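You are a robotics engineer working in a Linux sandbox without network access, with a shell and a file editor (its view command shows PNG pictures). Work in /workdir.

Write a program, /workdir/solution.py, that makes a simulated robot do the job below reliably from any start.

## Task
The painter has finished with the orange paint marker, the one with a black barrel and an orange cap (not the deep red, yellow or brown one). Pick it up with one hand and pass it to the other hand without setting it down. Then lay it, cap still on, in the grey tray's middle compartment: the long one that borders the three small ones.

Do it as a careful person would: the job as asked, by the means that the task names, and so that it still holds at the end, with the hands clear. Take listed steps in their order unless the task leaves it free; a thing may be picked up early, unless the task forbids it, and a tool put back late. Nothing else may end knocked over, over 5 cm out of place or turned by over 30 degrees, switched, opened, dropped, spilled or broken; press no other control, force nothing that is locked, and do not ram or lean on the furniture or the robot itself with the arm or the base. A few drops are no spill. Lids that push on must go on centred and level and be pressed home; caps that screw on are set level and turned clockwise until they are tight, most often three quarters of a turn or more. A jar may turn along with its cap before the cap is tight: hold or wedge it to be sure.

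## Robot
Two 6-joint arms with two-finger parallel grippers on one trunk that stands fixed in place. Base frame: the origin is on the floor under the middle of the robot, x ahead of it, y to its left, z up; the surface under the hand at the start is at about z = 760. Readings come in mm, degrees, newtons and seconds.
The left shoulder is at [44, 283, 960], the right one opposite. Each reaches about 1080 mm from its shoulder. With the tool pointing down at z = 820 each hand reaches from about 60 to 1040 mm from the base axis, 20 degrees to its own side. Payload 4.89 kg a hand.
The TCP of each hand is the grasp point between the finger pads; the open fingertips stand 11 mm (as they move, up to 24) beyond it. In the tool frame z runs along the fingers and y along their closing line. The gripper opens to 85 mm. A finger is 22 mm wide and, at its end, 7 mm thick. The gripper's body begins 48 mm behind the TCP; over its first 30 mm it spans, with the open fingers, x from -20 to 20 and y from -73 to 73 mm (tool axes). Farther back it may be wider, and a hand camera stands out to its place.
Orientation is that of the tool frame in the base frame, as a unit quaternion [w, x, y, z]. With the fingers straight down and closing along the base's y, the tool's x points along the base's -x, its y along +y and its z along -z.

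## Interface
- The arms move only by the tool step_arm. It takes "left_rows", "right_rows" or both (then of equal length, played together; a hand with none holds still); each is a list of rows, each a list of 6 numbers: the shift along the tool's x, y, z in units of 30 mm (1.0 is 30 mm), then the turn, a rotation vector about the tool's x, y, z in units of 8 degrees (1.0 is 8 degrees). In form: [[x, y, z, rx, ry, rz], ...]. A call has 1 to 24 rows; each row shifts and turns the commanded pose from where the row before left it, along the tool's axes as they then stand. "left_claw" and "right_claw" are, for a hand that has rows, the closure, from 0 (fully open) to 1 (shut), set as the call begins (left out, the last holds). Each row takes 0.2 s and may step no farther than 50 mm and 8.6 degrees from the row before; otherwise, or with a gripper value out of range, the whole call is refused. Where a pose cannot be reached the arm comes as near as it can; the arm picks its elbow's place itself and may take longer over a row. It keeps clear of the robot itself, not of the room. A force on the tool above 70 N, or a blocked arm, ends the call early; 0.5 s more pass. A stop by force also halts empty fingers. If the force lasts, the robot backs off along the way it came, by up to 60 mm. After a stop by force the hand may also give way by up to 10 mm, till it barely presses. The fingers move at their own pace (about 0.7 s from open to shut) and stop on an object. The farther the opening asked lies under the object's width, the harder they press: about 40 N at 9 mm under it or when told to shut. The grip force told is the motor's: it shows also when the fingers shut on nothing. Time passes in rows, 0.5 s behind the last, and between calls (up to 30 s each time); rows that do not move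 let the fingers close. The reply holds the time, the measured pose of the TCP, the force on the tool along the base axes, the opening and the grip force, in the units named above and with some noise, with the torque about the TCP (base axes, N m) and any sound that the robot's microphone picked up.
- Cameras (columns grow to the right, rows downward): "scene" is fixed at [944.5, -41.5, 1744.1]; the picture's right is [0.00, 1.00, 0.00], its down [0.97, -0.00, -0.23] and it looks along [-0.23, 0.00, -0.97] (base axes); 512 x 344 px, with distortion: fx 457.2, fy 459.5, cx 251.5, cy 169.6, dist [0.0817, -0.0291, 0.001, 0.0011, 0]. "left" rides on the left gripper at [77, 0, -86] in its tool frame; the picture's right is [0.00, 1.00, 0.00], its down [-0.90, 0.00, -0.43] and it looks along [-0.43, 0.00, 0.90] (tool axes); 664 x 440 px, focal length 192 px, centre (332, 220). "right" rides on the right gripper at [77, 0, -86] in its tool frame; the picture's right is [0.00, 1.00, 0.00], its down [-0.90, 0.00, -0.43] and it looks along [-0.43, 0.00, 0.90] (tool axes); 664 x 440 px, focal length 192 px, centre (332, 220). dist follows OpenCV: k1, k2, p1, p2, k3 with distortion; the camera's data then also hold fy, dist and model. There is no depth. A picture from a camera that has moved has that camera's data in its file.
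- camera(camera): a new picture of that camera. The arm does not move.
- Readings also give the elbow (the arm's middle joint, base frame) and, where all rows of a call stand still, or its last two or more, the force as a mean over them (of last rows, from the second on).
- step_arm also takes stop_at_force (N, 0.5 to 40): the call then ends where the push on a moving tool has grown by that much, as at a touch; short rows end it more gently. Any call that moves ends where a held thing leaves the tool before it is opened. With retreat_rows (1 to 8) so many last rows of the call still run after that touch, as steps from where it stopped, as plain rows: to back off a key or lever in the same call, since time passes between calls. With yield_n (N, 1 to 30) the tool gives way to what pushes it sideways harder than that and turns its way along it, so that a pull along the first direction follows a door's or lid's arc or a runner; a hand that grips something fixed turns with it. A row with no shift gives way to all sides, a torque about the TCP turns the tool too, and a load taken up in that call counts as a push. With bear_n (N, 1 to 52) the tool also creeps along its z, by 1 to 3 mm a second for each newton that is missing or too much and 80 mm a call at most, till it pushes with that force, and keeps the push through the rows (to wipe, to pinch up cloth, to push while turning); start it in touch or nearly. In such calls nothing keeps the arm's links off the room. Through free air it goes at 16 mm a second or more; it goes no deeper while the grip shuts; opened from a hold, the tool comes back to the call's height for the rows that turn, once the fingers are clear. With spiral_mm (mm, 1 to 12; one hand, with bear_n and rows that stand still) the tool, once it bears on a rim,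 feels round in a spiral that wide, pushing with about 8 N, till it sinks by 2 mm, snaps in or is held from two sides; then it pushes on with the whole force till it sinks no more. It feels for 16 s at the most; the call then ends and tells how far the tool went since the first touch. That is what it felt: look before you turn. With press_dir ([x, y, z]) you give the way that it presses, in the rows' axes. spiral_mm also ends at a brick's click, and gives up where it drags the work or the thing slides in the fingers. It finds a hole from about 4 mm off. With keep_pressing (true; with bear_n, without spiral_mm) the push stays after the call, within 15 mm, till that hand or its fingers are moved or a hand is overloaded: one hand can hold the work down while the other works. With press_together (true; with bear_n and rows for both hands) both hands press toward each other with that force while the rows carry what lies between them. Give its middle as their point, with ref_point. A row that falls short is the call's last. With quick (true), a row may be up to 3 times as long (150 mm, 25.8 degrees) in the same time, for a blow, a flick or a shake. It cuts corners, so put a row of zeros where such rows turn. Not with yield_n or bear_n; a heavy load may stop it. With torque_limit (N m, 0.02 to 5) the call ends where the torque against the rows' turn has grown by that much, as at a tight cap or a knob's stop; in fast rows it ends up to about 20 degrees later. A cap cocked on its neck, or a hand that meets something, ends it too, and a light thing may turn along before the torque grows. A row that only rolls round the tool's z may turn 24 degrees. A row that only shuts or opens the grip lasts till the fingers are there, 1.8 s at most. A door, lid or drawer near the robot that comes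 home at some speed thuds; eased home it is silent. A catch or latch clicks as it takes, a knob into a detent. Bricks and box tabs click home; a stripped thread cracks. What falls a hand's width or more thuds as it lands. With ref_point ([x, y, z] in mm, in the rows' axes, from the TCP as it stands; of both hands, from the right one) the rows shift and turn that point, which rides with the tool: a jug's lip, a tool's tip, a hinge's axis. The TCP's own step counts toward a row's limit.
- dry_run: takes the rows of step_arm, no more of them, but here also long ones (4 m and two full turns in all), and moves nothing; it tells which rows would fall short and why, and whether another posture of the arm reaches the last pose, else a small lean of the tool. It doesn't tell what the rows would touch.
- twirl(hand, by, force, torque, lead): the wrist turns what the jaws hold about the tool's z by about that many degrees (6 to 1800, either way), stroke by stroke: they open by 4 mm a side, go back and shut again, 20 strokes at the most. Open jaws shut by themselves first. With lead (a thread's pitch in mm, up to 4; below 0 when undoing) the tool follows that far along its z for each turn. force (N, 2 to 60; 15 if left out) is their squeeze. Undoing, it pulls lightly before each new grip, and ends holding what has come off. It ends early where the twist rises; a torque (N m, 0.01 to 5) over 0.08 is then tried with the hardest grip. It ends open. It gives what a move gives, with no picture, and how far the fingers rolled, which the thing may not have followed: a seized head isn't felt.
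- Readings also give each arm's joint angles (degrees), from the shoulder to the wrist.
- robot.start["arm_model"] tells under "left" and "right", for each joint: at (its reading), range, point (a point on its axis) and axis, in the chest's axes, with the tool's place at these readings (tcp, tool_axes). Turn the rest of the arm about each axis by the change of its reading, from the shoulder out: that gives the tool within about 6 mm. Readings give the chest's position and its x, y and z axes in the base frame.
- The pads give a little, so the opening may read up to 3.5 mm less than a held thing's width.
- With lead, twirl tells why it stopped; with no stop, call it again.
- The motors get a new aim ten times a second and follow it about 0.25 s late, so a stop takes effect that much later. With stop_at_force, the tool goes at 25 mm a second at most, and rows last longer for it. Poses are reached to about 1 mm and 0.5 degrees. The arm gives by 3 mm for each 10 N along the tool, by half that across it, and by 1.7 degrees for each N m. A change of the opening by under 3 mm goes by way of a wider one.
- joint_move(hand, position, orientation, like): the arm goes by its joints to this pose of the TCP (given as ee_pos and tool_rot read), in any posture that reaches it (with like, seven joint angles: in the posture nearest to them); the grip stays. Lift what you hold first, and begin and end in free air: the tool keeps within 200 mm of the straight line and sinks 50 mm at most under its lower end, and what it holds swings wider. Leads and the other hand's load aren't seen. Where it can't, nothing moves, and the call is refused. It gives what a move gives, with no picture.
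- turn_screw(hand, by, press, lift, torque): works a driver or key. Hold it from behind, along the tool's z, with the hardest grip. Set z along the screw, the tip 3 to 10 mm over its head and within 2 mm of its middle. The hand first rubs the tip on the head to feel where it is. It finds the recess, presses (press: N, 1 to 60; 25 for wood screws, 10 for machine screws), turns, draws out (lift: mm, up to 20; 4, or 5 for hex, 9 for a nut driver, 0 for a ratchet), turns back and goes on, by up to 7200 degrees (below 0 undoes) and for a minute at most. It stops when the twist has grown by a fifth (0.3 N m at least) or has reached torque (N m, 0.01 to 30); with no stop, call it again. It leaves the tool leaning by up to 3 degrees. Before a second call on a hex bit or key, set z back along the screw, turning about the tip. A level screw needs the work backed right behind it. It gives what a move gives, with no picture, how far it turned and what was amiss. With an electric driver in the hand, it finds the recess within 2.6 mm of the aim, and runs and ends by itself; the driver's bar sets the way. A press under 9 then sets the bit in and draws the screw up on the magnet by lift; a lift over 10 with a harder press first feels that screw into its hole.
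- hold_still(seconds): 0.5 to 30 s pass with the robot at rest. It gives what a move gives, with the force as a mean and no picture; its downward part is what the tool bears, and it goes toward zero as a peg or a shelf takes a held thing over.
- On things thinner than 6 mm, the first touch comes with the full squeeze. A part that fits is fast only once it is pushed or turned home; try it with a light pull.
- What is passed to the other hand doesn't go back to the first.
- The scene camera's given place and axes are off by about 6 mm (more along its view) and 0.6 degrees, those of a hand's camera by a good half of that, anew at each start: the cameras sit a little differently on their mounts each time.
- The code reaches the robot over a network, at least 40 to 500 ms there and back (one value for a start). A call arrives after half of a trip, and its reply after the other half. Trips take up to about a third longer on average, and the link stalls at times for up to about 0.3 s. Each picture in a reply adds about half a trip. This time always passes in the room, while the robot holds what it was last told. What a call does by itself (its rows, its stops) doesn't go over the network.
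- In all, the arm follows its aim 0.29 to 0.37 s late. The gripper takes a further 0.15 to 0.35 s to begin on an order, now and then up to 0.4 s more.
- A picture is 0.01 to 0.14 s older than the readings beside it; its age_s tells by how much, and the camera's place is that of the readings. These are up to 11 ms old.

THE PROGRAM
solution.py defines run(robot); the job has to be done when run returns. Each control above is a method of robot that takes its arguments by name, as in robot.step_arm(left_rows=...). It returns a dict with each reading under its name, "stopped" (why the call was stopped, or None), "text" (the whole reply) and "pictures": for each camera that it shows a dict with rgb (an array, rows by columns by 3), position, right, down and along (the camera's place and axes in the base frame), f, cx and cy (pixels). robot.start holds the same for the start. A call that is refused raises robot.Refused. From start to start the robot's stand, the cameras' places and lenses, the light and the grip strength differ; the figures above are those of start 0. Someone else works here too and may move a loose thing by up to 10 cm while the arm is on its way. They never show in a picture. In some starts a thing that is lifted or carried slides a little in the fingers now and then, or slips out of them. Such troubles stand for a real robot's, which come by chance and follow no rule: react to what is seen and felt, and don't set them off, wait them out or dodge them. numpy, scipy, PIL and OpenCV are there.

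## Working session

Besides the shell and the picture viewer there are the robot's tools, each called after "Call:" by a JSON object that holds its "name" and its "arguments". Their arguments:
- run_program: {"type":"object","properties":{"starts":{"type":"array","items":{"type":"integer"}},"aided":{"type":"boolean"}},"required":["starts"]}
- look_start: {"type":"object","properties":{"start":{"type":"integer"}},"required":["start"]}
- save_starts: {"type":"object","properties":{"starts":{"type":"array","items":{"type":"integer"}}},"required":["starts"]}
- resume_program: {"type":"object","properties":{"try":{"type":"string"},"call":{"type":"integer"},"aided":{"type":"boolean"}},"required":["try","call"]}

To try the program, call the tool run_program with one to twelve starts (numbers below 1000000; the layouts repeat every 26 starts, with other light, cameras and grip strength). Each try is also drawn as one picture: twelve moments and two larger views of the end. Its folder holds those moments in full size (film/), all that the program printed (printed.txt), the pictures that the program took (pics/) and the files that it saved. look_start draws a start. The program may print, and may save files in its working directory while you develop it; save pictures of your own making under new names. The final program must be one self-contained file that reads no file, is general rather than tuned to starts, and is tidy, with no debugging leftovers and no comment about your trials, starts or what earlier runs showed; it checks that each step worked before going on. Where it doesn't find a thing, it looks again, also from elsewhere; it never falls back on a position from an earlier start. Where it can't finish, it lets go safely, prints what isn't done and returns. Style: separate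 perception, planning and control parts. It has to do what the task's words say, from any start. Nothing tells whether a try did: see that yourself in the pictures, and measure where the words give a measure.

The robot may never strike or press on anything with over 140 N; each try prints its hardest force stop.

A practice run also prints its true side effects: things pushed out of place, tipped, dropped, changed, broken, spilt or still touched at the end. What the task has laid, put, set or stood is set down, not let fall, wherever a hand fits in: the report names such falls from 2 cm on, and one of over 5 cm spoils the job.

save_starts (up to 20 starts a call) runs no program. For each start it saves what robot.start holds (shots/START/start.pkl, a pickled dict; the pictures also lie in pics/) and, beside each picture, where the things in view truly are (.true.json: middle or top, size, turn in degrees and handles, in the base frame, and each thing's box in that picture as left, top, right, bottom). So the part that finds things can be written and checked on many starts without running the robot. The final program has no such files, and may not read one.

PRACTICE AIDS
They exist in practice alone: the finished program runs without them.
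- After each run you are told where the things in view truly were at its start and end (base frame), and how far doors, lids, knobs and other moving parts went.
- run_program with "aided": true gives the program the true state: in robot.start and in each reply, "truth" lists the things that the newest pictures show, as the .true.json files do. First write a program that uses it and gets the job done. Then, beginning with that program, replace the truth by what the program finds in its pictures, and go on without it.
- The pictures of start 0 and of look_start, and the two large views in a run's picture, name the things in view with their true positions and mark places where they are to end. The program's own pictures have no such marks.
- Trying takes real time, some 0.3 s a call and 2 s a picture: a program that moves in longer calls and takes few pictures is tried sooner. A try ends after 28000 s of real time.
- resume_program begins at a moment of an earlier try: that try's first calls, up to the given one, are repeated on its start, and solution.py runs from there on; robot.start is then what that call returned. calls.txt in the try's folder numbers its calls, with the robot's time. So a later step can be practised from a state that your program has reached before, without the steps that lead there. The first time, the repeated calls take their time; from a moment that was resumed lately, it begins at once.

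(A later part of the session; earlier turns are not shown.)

```bash
cd /workdir; cut -c1-230 runs/009_start0/log.txt
```

```text
> calibrate left
  #1 step_arm left n8 t2.3 [620.5, 230.7, 901.2] w 85.3 85.3 F [0.2, 0.2, 0.4] j7 -40  
  #2 cam left p1 TRUE tail [865.1 104.1 767. ] h58 sl0
  #3 step_arm left n9 t5.2 [658.5, 230.1, 900.2] w 85.3 85.3 F [-0.1, 0.4, 0.2] j7 6  
  #4 cam left p2 TRUE tail [865.1 104.1 767. ] h58 sl0
  #5 step_arm left n9 t8.1 [618.8, 230.3, 899.5] w 85.3 85.3 F [-0.3, 0.8, 0.2] j7 50  
  #6 cam left p3 TRUE tail [865.1 104.1 767. ] h58 sl0
  #7 step_arm left n8 t12.3 [502.6, 331.0, 929.5] w 85.3 85.3 F [0.2, 0.7, 0.0] j7 -6  
< calibrate  [0.99, 3.12, 1.33, -0.39, -0.22, -0.17]
> calibrate right
  #8 step_arm right n8 t14.7 [618.4, -228.2, 900.2] w 85.3 85.3 F [-0.3, 0.2, 0.8] j7 51  
  #9 cam right p4 TRUE tail [865.1 104.1 767. ] h58 sl0 tray [960.0, -110.0, 777.0] 0.0
  #10 step_arm right n9 t17.6 [659.6, -230.2, 900.3] w 85.3 85.3 F [0.0, -0.8, 0.2] j7 6  
  #11 cam right p5 TRUE tail [865.1 104.1 767. ] h58 sl0 tray [960.0, -110.0, 777.0] 0.0
  #12 step_arm right n9 t20.5 [620.6, -229.7, 900.6] w 85.3 85.3 F [0.4, -0.7, 0.6] j7 -40  
  #13 cam right p6 TRUE tail [865.1 104.1 767. ] h58 sl0 tray [960.0, -110.0, 777.0] 0.0
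  #14 step_arm right n8 t24.1 [498.3, -330.2, 931.9] w 85.3 85.3 F [-0.8, -0.1, -0.3] j7 -6  
< calibrate  [0.75, 1.53, 6.16, 0.12, -0.07, 0.04]
> search  
  #15 cam scene p7 TRUE tail [865.1 104.1 767. ] h58 sl0 tray [960.0, -110.0, 777.0] 0.0
    refine_tray 0.66 [ 952.8 -109.7  793.5] -0.5
< search 
> search  
  #16 cam scene p8 TRUE tail [865.1 104.1 767. ] h58 sl0 tray [960.0, -110.0, 777.0] 0.0
< search 
  #17 step_arm right n12 t32.7 [853.5, -108.3, 907.3] w 85.3 85.3 F [-0.7, 0.1, 0.8] j7 13  
  #18 cam right p9 TRUE tail [865.1 104.1 767. ] h58 sl0 tray [960.0, -110.0, 777.0] 0.0
> update_tray 
    refine_tray 0.73 [ 958.8 -110.7  793.5] -0.25
< update_tray True [ 958.8 -110.7  793.5] -0.25
  #19 step_arm right n12 t38.7 [502.5, -330.3, 928.5] w 85.3 85.3 F [0.0, -0.1, 0.0] j7 -6  
  #20 dry every row is in reach
> home_in left G(s15.0 +1 l0.0 d6.0)
  #21 step_arm left n13 t43.4 [866.7, 122.6, 882.7] w 85.3 85.3 F [0.5, -0.5, 1.6] j7 69  
  #22 cam left p10 TRUE tail [865.1 104.1 767. ] h58 sl0 tray [960.0, -110.0, 777.0] 0.0
  #23 step_arm left n3 t46.7 [872.0, 114.8, 832.4] w 27.5 85.3 F [0.2, 0.1, -0.9] j7 70  
  #24 cam left p11 TRUE tail [865.1 104.1 767. ] h58 sl0 tray [960.0, -110.0, 777.0] 0.0
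< home_in True tail [864.2 103.1 769. ] h58 sl1
> grasp left G(s15.0 +1 l0.0 d6.0)
  #25 step_arm left n2 t48.6 [872.1, 114.9, 812.8] w 27.5 85.3 F [-0.8, -0.2, 0.8] j7 70  
  #26 step_arm left n7 t51.0 [872.3, 116.1, 783.9] w 27.5 85.3 F [-0.4, -0.1, -0.2] j7 70 stopped in row 7 (left hand): the force on the tool changed by as much as was asked; the commanded pose now lies on the row's line 
  #27 step_arm left n1 t52.0 [872.1, 116.1, 784.8] w 27.5 85.3 F [-0.1, -0.1, 1.8] j7 70  
  #28 cam left p12 TRUE tail [865.1 104.1 767. ] h58 sl0 tray [960.0, -110.0, 777.0] 0.0
  #29 step_arm left n1 t53.9 [872.1, 116.1, 784.7] w 12.1 85.3 F [0.0, 0.1, 0.3] j7 70  
  #30 step_arm left n4 t55.5 [871.6, 116.2, 831.1] w 12.1 85.3 F [-0.7, -0.2, -0.3] j7 70  
< grasp True G(s15.4 +1 l0.0 d8.3)
  #31 step_arm left n24 t61.1 [631.3, 166.5, 828.7] w 12.1 85.3 F [0.0, -0.2, 0.3] j7 -76  
  #32 step_arm left n2 t62.3 [611.6, 170.3, 827.2] w 12.1 85.3 F [0.5, -0.4, -0.2] j7 -83  
> take_over left right
  #33 step_arm right n18 t66.7 [515.9, 57.1, 901.3] w 12.1 34.2 F [-0.1, 0.2, 0.0] j7 -66  
  #34 step_arm right n3 t68.1 [547.3, 79.4, 870.1] w 12.1 34.2 F [-0.7, -0.3, -0.1] j7 -66  
  #35 cam right p13 TRUE tail [599.  184.5 814. ] h-90 sl0 left G(s14.2 +1 l0.1 d5.6) tray [960.0, -110.0, 777.0] 0.0
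> measure_grip left 
< measure_grip True G(s15.5 +1 l-0.2 d5.5)
  #36 step_arm right n2 t69.7 [568.5, 92.5, 846.6] w 12.1 34.2 F [0.5, 0.2, 0.0] j7 -66  
  #37 cam right p14 TRUE tail [599.  184.5 814. ] h-90 sl0 left G(s14.3 +1 l0.1 d5.6) tray [960.0, -110.0, 777.0] 0.0
> measure_grip left 
< measure_grip True G(s15.7 +1 l0.2 d6.2)
  #38 step_arm right n1 t71.1 [573.3, 97.2, 842.0] w 12.1 34.2 F [-0.5, -0.3, -0.3] j7 -66  
  #39 step_arm right n6 t73.1 [589.9, 109.9, 823.6] w 12.1 34.2 F [0.4, 0.6, 0.5] j7 -66  
  #40 step_arm right n1 t74.7 [589.7, 109.8, 823.4] w 12.1 12.0 F [-0.6, -0.7, -0.7] j7 -66  
  #41 step_arm left n1 t76.0 [611.9, 170.3, 827.5] w 33.4 12.0 F [0.3, 0.5, -0.2] j7 -83  
  #42 step_arm left n4 t77.6 [660.7, 171.3, 877.7] w 33.4 12.0 F [-0.9, 0.3, 0.4] j7 -84  
  #43 step_arm left n18 t82.0 [500.7, 328.9, 930.9] w 33.4 12.0 F [-0.8, -0.6, -0.4] j7 -6  
< take_over True G(s70.0 -1 l24.8 d9.8)
> lay right
  #44 cam right p15 TRUE tail [597.7 184.5 815.3] h-89 sl-1 right G(s68.2 -1 l23.3 d9.4) tray [960.0, -110.0, 777.0] 0.0
> measure_grip right 
< measure_grip True G(s70.6 -1 l23.9 d10.0)
  #45 step_arm right n22 t87.6 [927.7, -94.4, 824.2] w 33.4 12.0 F [0.1, -0.5, -0.2] j7 13  
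  #46 cam right p16 TRUE tail [1002.5  -95.   812.3] h180 sl-1 right G(s68.8 -1 l23.0 d9.4) tray [960.0, -110.0, 777.0] 0.0
> measure_grip right 
< measure_grip True G(s69.8 -1 l23.8 d9.0)
> update_tray 
    refine_tray 0.68 [ 958.8 -109.7  793.5] 0.0
< update_tray True [ 958.8 -109.7  793.5] 0.0
  #47 step_arm right n1 t90.9 [927.7, -93.3, 822.0] w 33.4 12.0 F [0.1, 0.0, 0.3] j7 13  
  #48 step_arm right n10 t93.6 [927.1, -93.9, 790.5] w 33.4 12.0 F [-0.1, -0.1, 0.5] j7 13 stopped in row 10 (right hand): the force on the tool changed by as much as was asked; the commanded pose now lies on the row's li 
  #49 hold_still right n0 t94.8 [927.1, -93.9, 790.5] w 33.4 12.0 F [0.2, -0.2, 0.2] j7 13  
  #50 step_arm right n1 t95.8 [927.2, -92.9, 791.6] w 33.4 12.0 F [0.4, 0.4, 0.5] j7 13  
  #51 step_arm right n1 t97.6 [927.2, -92.9, 791.7] w 33.4 18.8 F [0.0, 0.0, 0.9] j7 13  
  #52 step_arm right n4 t99.2 [925.9, -94.1, 828.9] w 33.4 18.8 F [0.2, 0.7, 0.1] j7 13  
< lay True
> lies_in_place right
  #53 step_arm right n5 t100.9 [859.4, -109.1, 911.8] w 33.4 18.8 F [1.1, -1.0, -0.2] j7 12  
  #54 cam right p17 TRUE tail [1001.5  -95.3  769.7] h179 sl1 tray [960.0, -109.0, 777.0] 0.0
> update_tray 
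    refine_tray 0.71 [ 958.8 -109.7  793.5] 0.0
< update_tray True [ 958.8 -109.7  793.5] 0.0
  #55 cam right p18 TRUE tail [1001.5  -95.3  769.7] h179 sl1 tray [960.0, -109.0, 777.0] 0.0
< lies_in_place True tail [1010.8  -92.4  763.9] h180 sl0
  #56 step_arm right n13 t107.0 [501.4, -331.4, 931.5] w 33.4 18.8 F [-0.9, 0.1, -0.2] j7 -6  
```

View /workdir/runs/009_start0/film.png

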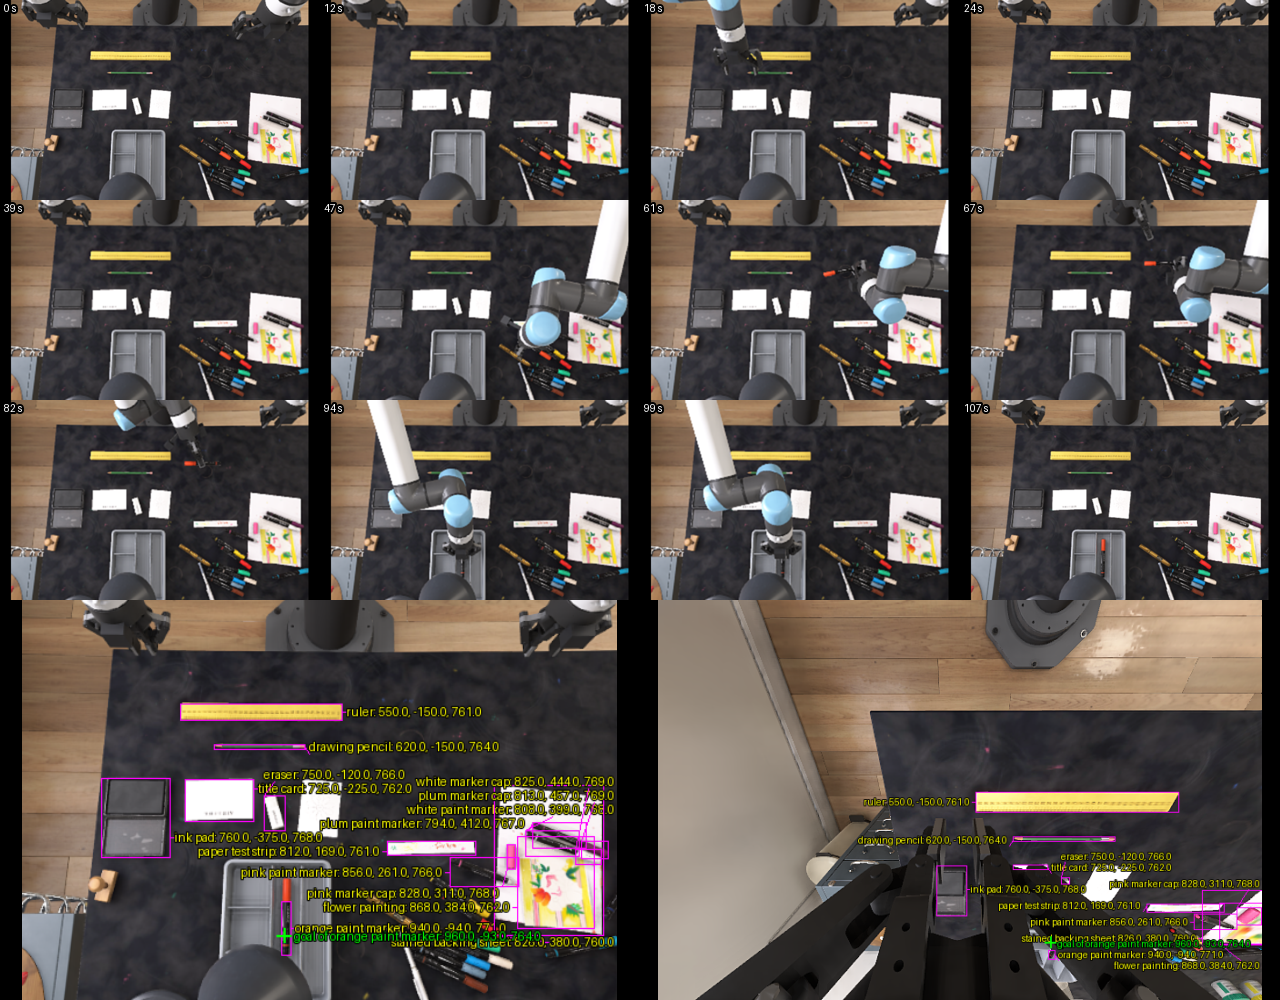

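Call:
{"name": "run_program", "arguments": {"starts": [1,2,3,4,5,6,7,8,9,10], "aided": true}}

```text
start 1: the program ran to its end; ended at 93 s after 56 calls; force stops 0; side effects: none; picture: runs/010_start1/film.png
truly, at the start (base frame, mm): orange paint marker middle [798.0, 106.0, 767.0], turned -123.0 degrees; tray top [860.0, -144.0, 764.0], turned 0.0 degrees; white paint marker middle [708.0, 349.0, 768.0], turned -155.0 degrees; plum paint marker middle [694.0, 362.0, 767.0], turned -125.0 degrees; pink marker cap middle [728.0, 261.0, 768.0], turned 147.0 degrees; stained backing sheet middle [726.0, 330.0, 760.0]; white marker cap middle [725.0, 394.0, 769.0], turned -155.0 degrees; plum marker cap middle [713.0, 407.0, 769.0], turned -126.0 degrees; flower painting middle [768.0, 334.0, 762.0]; drawing pencil middle [520.0, -200.0, 764.0], turned -90.0 degrees; pink paint marker middle [756.0, 211.0, 766.0], turned -110.0 degrees; ruler middle [450.0, -200.0, 761.0], turned -90.0 degrees; title card middle [625.0, -275.0, 762.0]; yellow marker cap middle [820.0, 196.0, 767.0], turned -123.0 degrees; eraser middle [650.0, -170.0, 766.0], turned -164.0 degrees; dark blue paint marker middle [781.0, 449.0, 767.0], turned -37.0 degrees
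truly, at the end (base frame, mm): orange paint marker middle [838.0, -145.0, 771.0], turned -90.0 degrees; tray top [860.0, -144.0, 764.0], turned 0.0 degrees; drawing pencil middle [520.0, -200.0, 764.0], turned -90.0 degrees; title card middle [625.0, -275.0, 762.0]; ruler middle [450.0, -200.0, 761.0], turned -90.0 degrees; ink pad middle [660.0, -425.0, 768.0], turned -90.0 degrees; plum paint marker middle [694.0, 362.0, 767.0], turned -125.0 degrees; eraser middle [650.0, -170.0, 766.0], turned -164.0 degrees; stained backing sheet middle [726.0, 330.0, 760.0]; pink marker cap middle [728.0, 261.0, 768.0], turned 147.0 degrees; flower painting middle [768.0, 334.0, 762.0]; pink paint marker middle [756.0, 211.0, 766.0], turned -110.0 degrees; daisy sketch card middle [640.0, -85.0, 762.0]; paper test strip middle [712.0, 119.0, 761.0]; wooden stamp middle [785.0, -465.0, 791.0], turned -10.0 degrees; yellow paint marker middle [769.0, 171.0, 767.0], turned -31.0 degrees
truly, parts that move: desk lamp switch slides from 0 (shut) to 2 (open) mm: -0 at the start, -0 to -0 on the way, -0 at the end
Done: the orange marker lies in the tray's middle compartment.
calls 56 pics 18 cpu 9 clock 92.8

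start 2: the program ran to its end; ended at 140 s after 86 calls; force stops 0; side effects: none; picture: runs/010_start2/film.png
truly, at the start (base frame, mm): orange paint marker middle [848.0, 156.0, 767.0], turned -123.0 degrees; tray top [910.0, -94.0, 764.0], turned 0.0 degrees; plum paint marker middle [744.0, 412.0, 767.0], turned -125.0 degrees; pink marker cap middle [778.0, 311.0, 768.0], turned 147.0 degrees; white paint marker middle [758.0, 399.0, 768.0], turned -155.0 degrees; ruler middle [500.0, -150.0, 761.0], turned -90.0 degrees; drawing pencil middle [570.0, -150.0, 764.0], turned -90.0 degrees; stained backing sheet middle [776.0, 380.0, 760.0]; pink paint marker middle [806.0, 261.0, 766.0], turned -110.0 degrees; white marker cap middle [775.0, 444.0, 769.0], turned -155.0 degrees; plum marker cap middle [763.0, 457.0, 769.0], turned -126.0 degrees; paper test strip middle [762.0, 169.0, 761.0]; flower painting middle [818.0, 384.0, 762.0]; title card middle [675.0, -225.0, 762.0]; yellow paint marker middle [843.0, 206.0, 767.0], turned -123.0 degrees; eraser middle [700.0, -120.0, 766.0], turned -164.0 degrees
truly, at the end (base frame, mm): orange paint marker middle [889.0, -90.0, 771.0], turned -90.0 degrees; tray top [910.0, -94.0, 764.0], turned 0.0 degrees; ruler middle [500.0, -150.0, 761.0], turned -90.0 degrees; ink pad middle [710.0, -375.0, 768.0], turned -90.0 degrees; drawing pencil middle [570.0, -150.0, 764.0], turned -90.0 degrees; title card middle [675.0, -225.0, 762.0]; plum paint marker middle [744.0, 412.0, 767.0], turned -125.0 degrees; white paint marker middle [758.0, 399.0, 768.0], turned -155.0 degrees; pink marker cap middle [778.0, 311.0, 768.0], turned 147.0 degrees; stained backing sheet middle [776.0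, 380.0, 760.0]; eraser middle [700.0, -120.0, 766.0], turned -164.0 degrees; plum marker cap middle [763.0, 457.0, 769.0], turned -126.0 degrees; white marker cap middle [775.0, 444.0, 769.0], turned -155.0 degrees; paper test strip middle [762.0, 169.0, 761.0]; pink paint marker middle [806.0, 261.0, 766.0], turned -110.0 degrees; flower painting middle [818.0, 384.0, 762.0]
truly, parts that move: desk lamp switch slides from 0 (shut) to 2 (open) mm: -0 at the start, -0 to -0 on the way, -0 at the end
Done: the orange marker lies in the tray's middle compartment.
calls 86 pics 27 cpu 10 clock 140.1

start 3: the program ran to its end; ended at 97 s after 59 calls; force stops 0; side effects: none; picture: runs/010_start3/film.png
truly, at the start (base frame, mm): orange paint marker middle [898.0, 106.0, 767.0], turned -123.0 degrees; tray top [960.0, -144.0, 764.0], turned 0.0 degrees; title card middle [725.0, -275.0, 762.0]; drawing pencil middle [620.0, -200.0, 764.0], turned -90.0 degrees; ruler middle [550.0, -200.0, 761.0], turned -90.0 degrees; plum paint marker middle [794.0, 362.0, 767.0], turned -125.0 degrees; white paint marker middle [808.0, 349.0, 768.0], turned -155.0 degrees; pink marker cap middle [828.0, 261.0, 768.0], turned 147.0 degrees; ink pad middle [760.0, -425.0, 768.0], turned -90.0 degrees; eraser middle [750.0, -170.0, 766.0], turned -164.0 degrees; stained backing sheet middle [826.0, 330.0, 760.0]; plum marker cap middle [813.0, 407.0, 769.0], turned -126.0 degrees; white marker cap middle [825.0, 394.0, 769.0], turned -155.0 degrees; flower painting middle [868.0, 334.0, 762.0]; pink paint marker middle [856.0, 211.0, 766.0], turned -110.0 degrees; daisy sketch card middle [740.0, -85.0, 762.0]
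truly, at the end (base frame, mm): orange paint marker middle [939.0, -142.0, 771.0], turned -90.0 degrees; tray top [960.0, -144.0, 764.0], turned 0.0 degrees; ruler middle [550.0, -200.0, 761.0], turned -90.0 degrees; drawing pencil middle [620.0, -200.0, 764.0], turned -90.0 degrees; title card middle [725.0, -275.0, 762.0]; ink pad middle [760.0, -425.0, 768.0], turned -90.0 degrees; plum paint marker middle [794.0, 362.0, 767.0], turned -125.0 degrees; eraser middle [750.0, -170.0, 766.0], turned -164.0 degrees; white paint marker middle [808.0, 349.0, 768.0], turned -155.0 degrees; plum marker cap middle [813.0, 407.0, 769.0], turned -126.0 degrees; stained backing sheet middle [826.0, 330.0, 760.0]; pink marker cap middle [828.0, 261.0, 768.0], turned 147.0 degrees; white marker cap middle [825.0, 394.0, 769.0], turned -155.0 degrees; daisy sketch card middle [740.0, -85.0, 762.0]; flower painting middle [868.0, 334.0, 762.0]; dark blue marker cap middle [842.0, 478.0, 767.0], turned -37.0 degrees
truly, parts that move: desk lamp switch slides from 0 (shut) to 2 (open) mm: -0 at the start, -0 to -0 on the way, -0 at the end
Done: the orange marker lies in the tray's middle compartment.
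calls 59 pics 20 cpu 12 clock 97.3

start 4: the program ran to its end; ended at 115 s after 56 calls; force stops 0; side effects: none; picture: runs/010_start4/film.png
truly, at the start (base frame, mm): orange paint marker middle [848.0, 106.0, 767.0], turned -123.0 degrees; tray top [910.0, -144.0, 764.0], turned 0.0 degrees; pink marker cap middle [778.0, 261.0, 768.0], turned 147.0 degrees; paper test strip middle [762.0, 119.0, 761.0]; pink paint marker middle [806.0, 211.0, 766.0], turned -110.0 degrees; plum paint marker middle [744.0, 362.0, 767.0], turned -125.0 degrees; white paint marker middle [758.0, 349.0, 768.0], turned -155.0 degrees; ruler middle [500.0, -200.0, 761.0], turned -90.0 degrees; drawing pencil middle [570.0, -200.0, 764.0], turned -90.0 degrees; stained backing sheet middle [776.0, 330.0, 760.0]; yellow paint marker middle [843.0, 156.0, 767.0], turned -123.0 degrees; flower painting middle [818.0, 334.0, 762.0]; white marker cap middle [775.0, 394.0, 769.0], turned -155.0 degrees; plum marker cap middle [763.0, 407.0, 769.0], turned -126.0 degrees; yellow marker cap middle [870.0, 196.0, 767.0], turned -123.0 degrees; red paint marker middle [875.0, 175.0, 767.0], turned -126.0 degrees
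truly, at the end (base frame, mm): orange paint marker middle [888.0, -143.0, 771.0], turned -91.0 degrees; tray top [910.0, -145.0, 764.0], turned 0.0 degrees; ruler middle [500.0, -200.0, 761.0], turned -90.0 degrees; drawing pencil middle [570.0, -200.0, 764.0], turned -90.0 degrees; title card middle [675.0, -275.0, 762.0]; ink pad middle [710.0, -425.0, 768.0], turned -90.0 degrees; plum paint marker middle [744.0, 362.0, 767.0], turned -125.0 degrees; white paint marker middle [758.0, 349.0, 768.0], turned -155.0 degrees; eraser middle [700.0, -170.0, 766.0], turned -164.0 degrees; plum marker cap middle [763.0, 407.0, 769.0], turned -126.0 degrees; stained backing sheet middle [776.0, 330.0, 760.0]; pink marker cap middle [778.0, 261.0, 768.0], turned 147.0 degrees; white marker cap middle [775.0, 394.0, 769.0], turned -155.0 degrees; daisy sketch card middle [690.0, -85.0, 762.0]; flower painting middle [818.0, 334.0, 762.0]; dark blue marker cap middle [792.0, 478.0, 767.0], turned -37.0 degrees
truly, parts that move: desk lamp switch slides from 0 (shut) to 2 (open) mm: -0 at the start, -0 to -0 on the way, -0 at the end
Done: the orange marker lies in the tray's middle compartment.
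calls 56 pics 18 cpu 9 clock 114.3

start 5: the program ran to its end; ended at 107 s after 56 calls; force stops 0; side effects: none; picture: runs/010_start5/film.png
truly, at the start (base frame, mm): orange paint marker middle [898.0, 156.0, 767.0], turned -123.0 degrees; tray top [960.0, -94.0, 764.0], turned 0.0 degrees; title card middle [725.0, -225.0, 762.0]; drawing pencil middle [620.0, -150.0, 764.0], turned -90.0 degrees; ruler middle [550.0, -150.0, 761.0], turned -90.0 degrees; ink pad middle [760.0, -375.0, 768.0], turned -90.0 degrees; eraser middle [750.0, -120.0, 766.0], turned -164.0 degrees; plum paint marker middle [794.0, 412.0, 767.0], turned -125.0 degrees; white paint marker middle [808.0, 399.0, 768.0], turned -155.0 degrees; pink marker cap middle [828.0, 311.0, 768.0], turned 147.0 degrees; stained backing sheet middle [826.0, 380.0, 760.0]; plum marker cap middle [813.0, 457.0, 769.0], turned -126.0 degrees; white marker cap middle [825.0, 444.0, 769.0], turned -155.0 degrees; pink paint marker middle [856.0, 261.0, 766.0], turned -110.0 degrees; paper test strip middle [812.0, 169.0, 761.0]; daisy sketch card middle [740.0, -35.0, 762.0]
truly, at the end (base frame, mm): orange paint marker middle [939.0, -92.0, 771.0], turned -90.0 degrees; tray top [960.0, -94.0, 764.0], turned 0.0 degrees; ruler middle [550.0, -150.0, 761.0], turned -90.0 degrees; drawing pencil middle [620.0, -150.0, 764.0], turned -90.0 degrees; ink pad middle [760.0, -375.0, 768.0], turned -90.0 degrees; title card middle [725.0, -225.0, 762.0]; plum paint marker middle [794.0, 412.0, 767.0], turned -125.0 degrees; white paint marker middle [808.0, 399.0, 768.0], turned -155.0 degrees; pink marker cap middle [828.0, 311.0, 768.0], turned 147.0 degrees; eraser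 middle [750.0, -120.0, 766.0], turned -164.0 degrees; stained backing sheet middle [826.0, 380.0, 760.0]; plum marker cap middle [813.0, 457.0, 769.0], turned -126.0 degrees; white marker cap middle [825.0, 444.0, 769.0], turned -155.0 degrees; paper test strip middle [812.0, 169.0, 761.0]; pink paint marker middle [856.0, 261.0, 766.0], turned -110.0 degrees; flower painting middle [868.0, 384.0, 762.0]
truly, parts that move: desk lamp switch slides from 0 (shut) to 2 (open) mm: -0 at the start, -0 to -0 on the way, -0 at the end
Done: the orange marker lies in the tray's middle compartment.
calls 56 pics 18 cpu 9 clock 106.6

start 6: the program ran to its end; ended at 99 s after 56 calls; force stops 0; side effects: none; picture: runs/010_start6/film.png
truly, at the start (base frame, mm): orange paint marker middle [798.0, 106.0, 767.0], turned -123.0 degrees; tray top [860.0, -144.0, 764.0], turned 0.0 degrees; title card middle [625.0, -275.0, 762.0]; drawing pencil middle [520.0, -200.0, 764.0], turned -90.0 degrees; eraser middle [650.0, -170.0, 766.0], turned -164.0 degrees; ruler middle [450.0, -200.0, 761.0], turned -90.0 degrees; ink pad middle [660.0, -425.0, 768.0], turned -90.0 degrees; daisy sketch card middle [640.0, -85.0, 762.0]; paper test strip middle [712.0, 119.0, 761.0]; pink marker cap middle [728.0, 261.0, 768.0], turned 147.0 degrees; pink paint marker middle [756.0, 211.0, 766.0], turned -110.0 degrees; yellow paint marker middle [793.0, 156.0, 767.0], turned -123.0 degrees; white paint marker middle [708.0, 349.0, 768.0], turned -155.0 degrees; plum paint marker middle [694.0, 362.0, 767.0], turned -125.0 degrees; stained backing sheet middle [726.0, 330.0, 760.0]; wooden stamp middle [785.0, -465.0, 791.0], turned -10.0 degrees
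truly, at the end (base frame, mm): orange paint marker middle [838.0, -142.0, 771.0], turned -90.0 degrees; tray top [860.0, -144.0, 764.0], turned 0.0 degrees; drawing pencil middle [520.0, -200.0, 764.0], turned -90.0 degrees; title card middle [625.0, -275.0, 762.0]; ruler middle [450.0, -200.0, 761.0], turned -90.0 degrees; ink pad middle [660.0, -425.0, 768.0], turned -90.0 degrees; plum paint marker middle [694.0, 362.0, 767.0], turned -125.0 degrees; white paint marker middle [708.0, 349.0, 768.0], turned -155.0 degrees; eraser middle [650.0, -170.0, 766.0], turned -164.0 degrees; plum marker cap middle [713.0, 407.0, 769.0], turned -126.0 degrees; stained backing sheet middle [726.0, 330.0, 760.0]; pink marker cap middle [728.0, 261.0, 768.0], turned 147.0 degrees; white marker cap middle [725.0, 394.0, 769.0], turned -155.0 degrees; flower painting middle [768.0, 334.0, 762.0]; dark blue marker cap middle [742.0, 478.0, 767.0], turned -37.0 degrees; pink paint marker middle [756.0, 211.0, 766.0], turned -110.0 degrees
truly, parts that move: desk lamp switch slides from 0 (shut) to 2 (open) mm: -0 at the start, -0 to -0 on the way, -0 at the end
Done: the orange marker lies in the tray's middle compartment.
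calls 56 pics 18 cpu 9 clock 98.8

start 7: the program ran to its end; ended at 120 s after 76 calls; force stops 0; side effects: none; picture: runs/010_start7/film.png
truly, at the start (base frame, mm): orange paint marker middle [848.0, 156.0, 767.0], turned -123.0 degrees; tray top [910.0, -94.0, 764.0], turned 0.0 degrees; drawing pencil middle [570.0, -150.0, 764.0], turned -90.0 degrees; ruler middle [500.0, -150.0, 761.0], turned -90.0 degrees; plum paint marker middle [744.0, 412.0, 767.0], turned -125.0 degrees; white paint marker middle [758.0, 399.0, 768.0], turned -155.0 degrees; pink marker cap middle [778.0, 311.0, 768.0], turned 147.0 degrees; title card middle [675.0, -225.0, 762.0]; eraser middle [700.0, -120.0, 766.0], turned -164.0 degrees; stained backing sheet middle [776.0, 380.0, 760.0]; plum marker cap middle [763.0, 457.0, 769.0], turned -126.0 degrees; paper test strip middle [762.0, 169.0, 761.0]; pink paint marker middle [806.0, 261.0, 766.0], turned -110.0 degrees; white marker cap middle [775.0, 444.0, 769.0], turned -155.0 degrees; daisy sketch card middle [690.0, -35.0, 762.0]; flower painting middle [818.0, 384.0, 762.0]
truly, at the end (base frame, mm): orange paint marker middle [887.0, -92.0, 771.0], turned -90.0 degrees; tray top [910.0, -93.0, 764.0], turned 0.0 degrees; ruler middle [500.0, -150.0, 761.0], turned -90.0 degrees; ink pad middle [710.0, -375.0, 768.0], turned -90.0 degrees; drawing pencil middle [570.0, -150.0, 764.0], turned -90.0 degrees; title card middle [675.0, -225.0, 762.0]; plum paint marker middle [744.0, 412.0, 767.0], turned -125.0 degrees; white paint marker middle [758.0, 399.0, 768.0], turned -155.0 degrees; pink marker cap middle [778.0, 311.0, 768.0], turned 147.0 degrees; stained backing sheet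 middle [776.0, 380.0, 760.0]; eraser middle [700.0, -120.0, 766.0], turned -164.0 degrees; paper test strip middle [762.0, 169.0, 761.0]; pink paint marker middle [806.0, 261.0, 766.0], turned -110.0 degrees; flower painting middle [818.0, 384.0, 762.0]; wooden stamp middle [835.0, -415.0, 791.0], turned -10.0 degrees; daisy sketch card middle [690.0, -35.0, 762.0]
truly, parts that move: desk lamp switch slides from 0 (shut) to 2 (open) mm: -0 at the start, -0 to -0 on the way, -0 at the end
Done: the orange marker lies in the tray's middle compartment.
calls 76 pics 24 cpu 10 clock 120.2

start 8: the program ran to its end; ended at 104 s after 56 calls; force stops 0; side effects: none; picture: runs/010_start8/film.png
truly, at the start (base frame, mm): orange paint marker middle [898.0, 106.0, 767.0], turned -123.0 degrees; tray top [960.0, -144.0, 764.0], turned 0.0 degrees; drawing pencil middle [620.0, -200.0, 764.0], turned -90.0 degrees; ruler middle [550.0, -200.0, 761.0], turned -90.0 degrees; plum paint marker middle [794.0, 362.0, 767.0], turned -125.0 degrees; title card middle [725.0, -275.0, 762.0]; white paint marker middle [808.0, 349.0, 768.0], turned -155.0 degrees; pink marker cap middle [828.0, 261.0, 768.0], turned 147.0 degrees; stained backing sheet middle [826.0, 330.0, 760.0]; plum marker cap middle [813.0, 407.0, 769.0], turned -126.0 degrees; ink pad middle [760.0, -425.0, 768.0], turned -90.0 degrees; white marker cap middle [825.0, 394.0, 769.0], turned -155.0 degrees; pink paint marker middle [856.0, 211.0, 766.0], turned -110.0 degrees; flower painting middle [868.0, 334.0, 762.0]; eraser middle [750.0, -170.0, 766.0], turned -164.0 degrees; paper test strip middle [812.0, 119.0, 761.0]
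truly, at the end (base frame, mm): orange paint marker middle [939.0, -143.0, 771.0], turned -90.0 degrees; tray top [960.0, -144.0, 764.0], turned 0.0 degrees; ruler middle [550.0, -200.0, 761.0], turned -90.0 degrees; drawing pencil middle [620.0, -200.0, 764.0], turned -90.0 degrees; title card middle [725.0, -275.0, 762.0]; ink pad middle [760.0, -425.0, 768.0], turned -90.0 degrees; plum paint marker middle [794.0, 362.0, 767.0], turned -125.0 degrees; eraser middle [750.0, -170.0, 766.0], turned -164.0 degrees; white paint marker middle [808.0, 349.0, 768.0], turned -155.0 degrees; plum marker cap middle [813.0, 407.0, 769.0], turned -126.0 degrees; stained backing sheet middle [826.0, 330.0, 760.0]; pink marker cap middle [828.0, 261.0, 768.0], turned 147.0 degrees; white marker cap middle [825.0, 394.0, 769.0], turned -155.0 degrees; daisy sketch card middle [740.0, -85.0, 762.0]; flower painting middle [868.0, 334.0, 762.0]; dark blue marker cap middle [842.0, 478.0, 767.0], turned -37.0 degrees
truly, parts that move: desk lamp switch slides from 0 (shut) to 2 (open) mm: -0 at the start, -0 to -0 on the way, -0 at the end
Done: the orange marker lies in the tray's middle compartment.
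calls 56 pics 18 cpu 10 clock 104.3

start 9: the program ran to its end; ended at 99 s after 56 calls; force stops 0; side effects: none; picture: runs/010_start9/film.png
truly, at the start (base frame, mm): orange paint marker middle [848.0, 106.0, 767.0], turned -123.0 degrees; tray top [910.0, -144.0, 764.0], turned 0.0 degrees; pink marker cap middle [778.0, 261.0, 768.0], turned 147.0 degrees; plum paint marker middle [744.0, 362.0, 767.0], turned -125.0 degrees; paper test strip middle [762.0, 119.0, 761.0]; white paint marker middle [758.0, 349.0, 768.0], turned -155.0 degrees; pink paint marker middle [806.0, 211.0, 766.0], turned -110.0 degrees; stained backing sheet middle [776.0, 330.0, 760.0]; yellow paint marker middle [843.0, 156.0, 767.0], turned -123.0 degrees; white marker cap middle [775.0, 394.0, 769.0], turned -155.0 degrees; drawing pencil middle [570.0, -200.0, 764.0], turned -90.0 degrees; plum marker cap middle [763.0, 407.0, 769.0], turned -126.0 degrees; flower painting middle [818.0, 334.0, 762.0]; title card middle [675.0, -275.0, 762.0]; ruler middle [500.0, -200.0, 761.0], turned -90.0 degrees; yellow marker cap middle [870.0, 196.0, 767.0], turned -123.0 degrees
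truly, at the end (base frame, mm): orange paint marker middle [888.0, -143.0, 771.0], turned -90.0 degrees; tray top [910.0, -145.0, 764.0], turned 0.0 degrees; ruler middle [500.0, -200.0, 761.0], turned -90.0 degrees; drawing pencil middle [570.0, -200.0, 764.0], turned -90.0 degrees; title card middle [675.0, -275.0, 762.0]; ink pad middle [710.0, -425.0, 768.0], turned -90.0 degrees; plum paint marker middle [744.0, 362.0, 767.0], turned -125.0 degrees; eraser middle [700.0, -170.0, 766.0], turned -164.0 degrees; white paint marker middle [758.0, 349.0, 768.0], turned -155.0 degrees; stained backing sheet middle [776.0, 330.0, 760.0]; pink marker cap middle [778.0, 261.0, 768.0], turned 147.0 degrees; daisy sketch card middle [690.0, -85.0, 762.0]; flower painting middle [818.0, 334.0, 762.0]; pink paint marker middle [806.0, 211.0, 766.0], turned -110.0 degrees; paper test strip middle [762.0, 119.0, 761.0]; wooden stamp middle [835.0, -465.0, 791.0], turned -10.0 degrees
truly, parts that move: desk lamp switch slides from 0 (shut) to 2 (open) mm: -0 at the start, -0 to -0 on the way, -0 at the end
Done: the orange marker lies in the tray's middle compartment.
calls 56 pics 18 cpu 10 clock 98.7

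start 10: the program ran to its end; ended at 98 s after 60 calls; force stops 0; side effects: none; picture: runs/010_start10/film.png
truly, at the start (base frame, mm): orange paint marker middle [898.0, 156.0, 767.0], turned -123.0 degrees; tray top [960.0, -94.0, 764.0], turned 0.0 degrees; drawing pencil middle [620.0, -150.0, 764.0], turned -90.0 degrees; ruler middle [550.0, -150.0, 761.0], turned -90.0 degrees; title card middle [725.0, -225.0, 762.0]; eraser middle [750.0, -120.0, 766.0], turned -164.0 degrees; daisy sketch card middle [740.0, -35.0, 762.0]; plum paint marker middle [794.0, 412.0, 767.0], turned -125.0 degrees; white paint marker middle [808.0, 399.0, 768.0], turned -155.0 degrees; pink marker cap middle [828.0, 311.0, 768.0], turned 147.0 degrees; stained backing sheet middle [826.0, 380.0, 760.0]; plum marker cap middle [813.0, 457.0, 769.0], turned -126.0 degrees; ink pad middle [760.0, -375.0, 768.0], turned -90.0 degrees; white marker cap middle [825.0, 444.0, 769.0], turned -155.0 degrees; pink paint marker middle [856.0, 261.0, 766.0], turned -110.0 degrees; paper test strip middle [812.0, 169.0, 761.0]
truly, at the end (base frame, mm): orange paint marker middle [939.0, -89.0, 771.0], turned -90.0 degrees; tray top [960.0, -94.0, 764.0], turned 0.0 degrees; ruler middle [550.0, -150.0, 761.0], turned -90.0 degrees; drawing pencil middle [620.0, -150.0, 764.0], turned -90.0 degrees; ink pad middle [760.0, -375.0, 768.0], turned -90.0 degrees; title card middle [725.0, -225.0, 762.0]; plum paint marker middle [794.0, 412.0, 767.0], turned -125.0 degrees; pink marker cap middle [828.0, 311.0, 768.0], turned 147.0 degrees; eraser middle [750.0, -120.0, 766.0], turned -164.0 degrees; stained backing sheet middle [826.0, 380.0, 760.0];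 paper test strip middle [812.0, 169.0, 761.0]; pink paint marker middle [856.0, 261.0, 766.0], turned -110.0 degrees; flower painting middle [868.0, 384.0, 762.0]; daisy sketch card middle [740.0, -35.0, 762.0]; wooden stamp middle [885.0, -415.0, 791.0], turned -10.0 degrees; yellow paint marker middle [893.0, 206.0, 767.0], turned -123.0 degrees
truly, parts that move: desk lamp switch slides from 0 (shut) to 2 (open) mm: -0 at the start, -0 to -0 on the way, -0 at the end
Done: the orange marker lies in the tray's middle compartment.
calls 60 pics 20 cpu 12 clock 97.5
```

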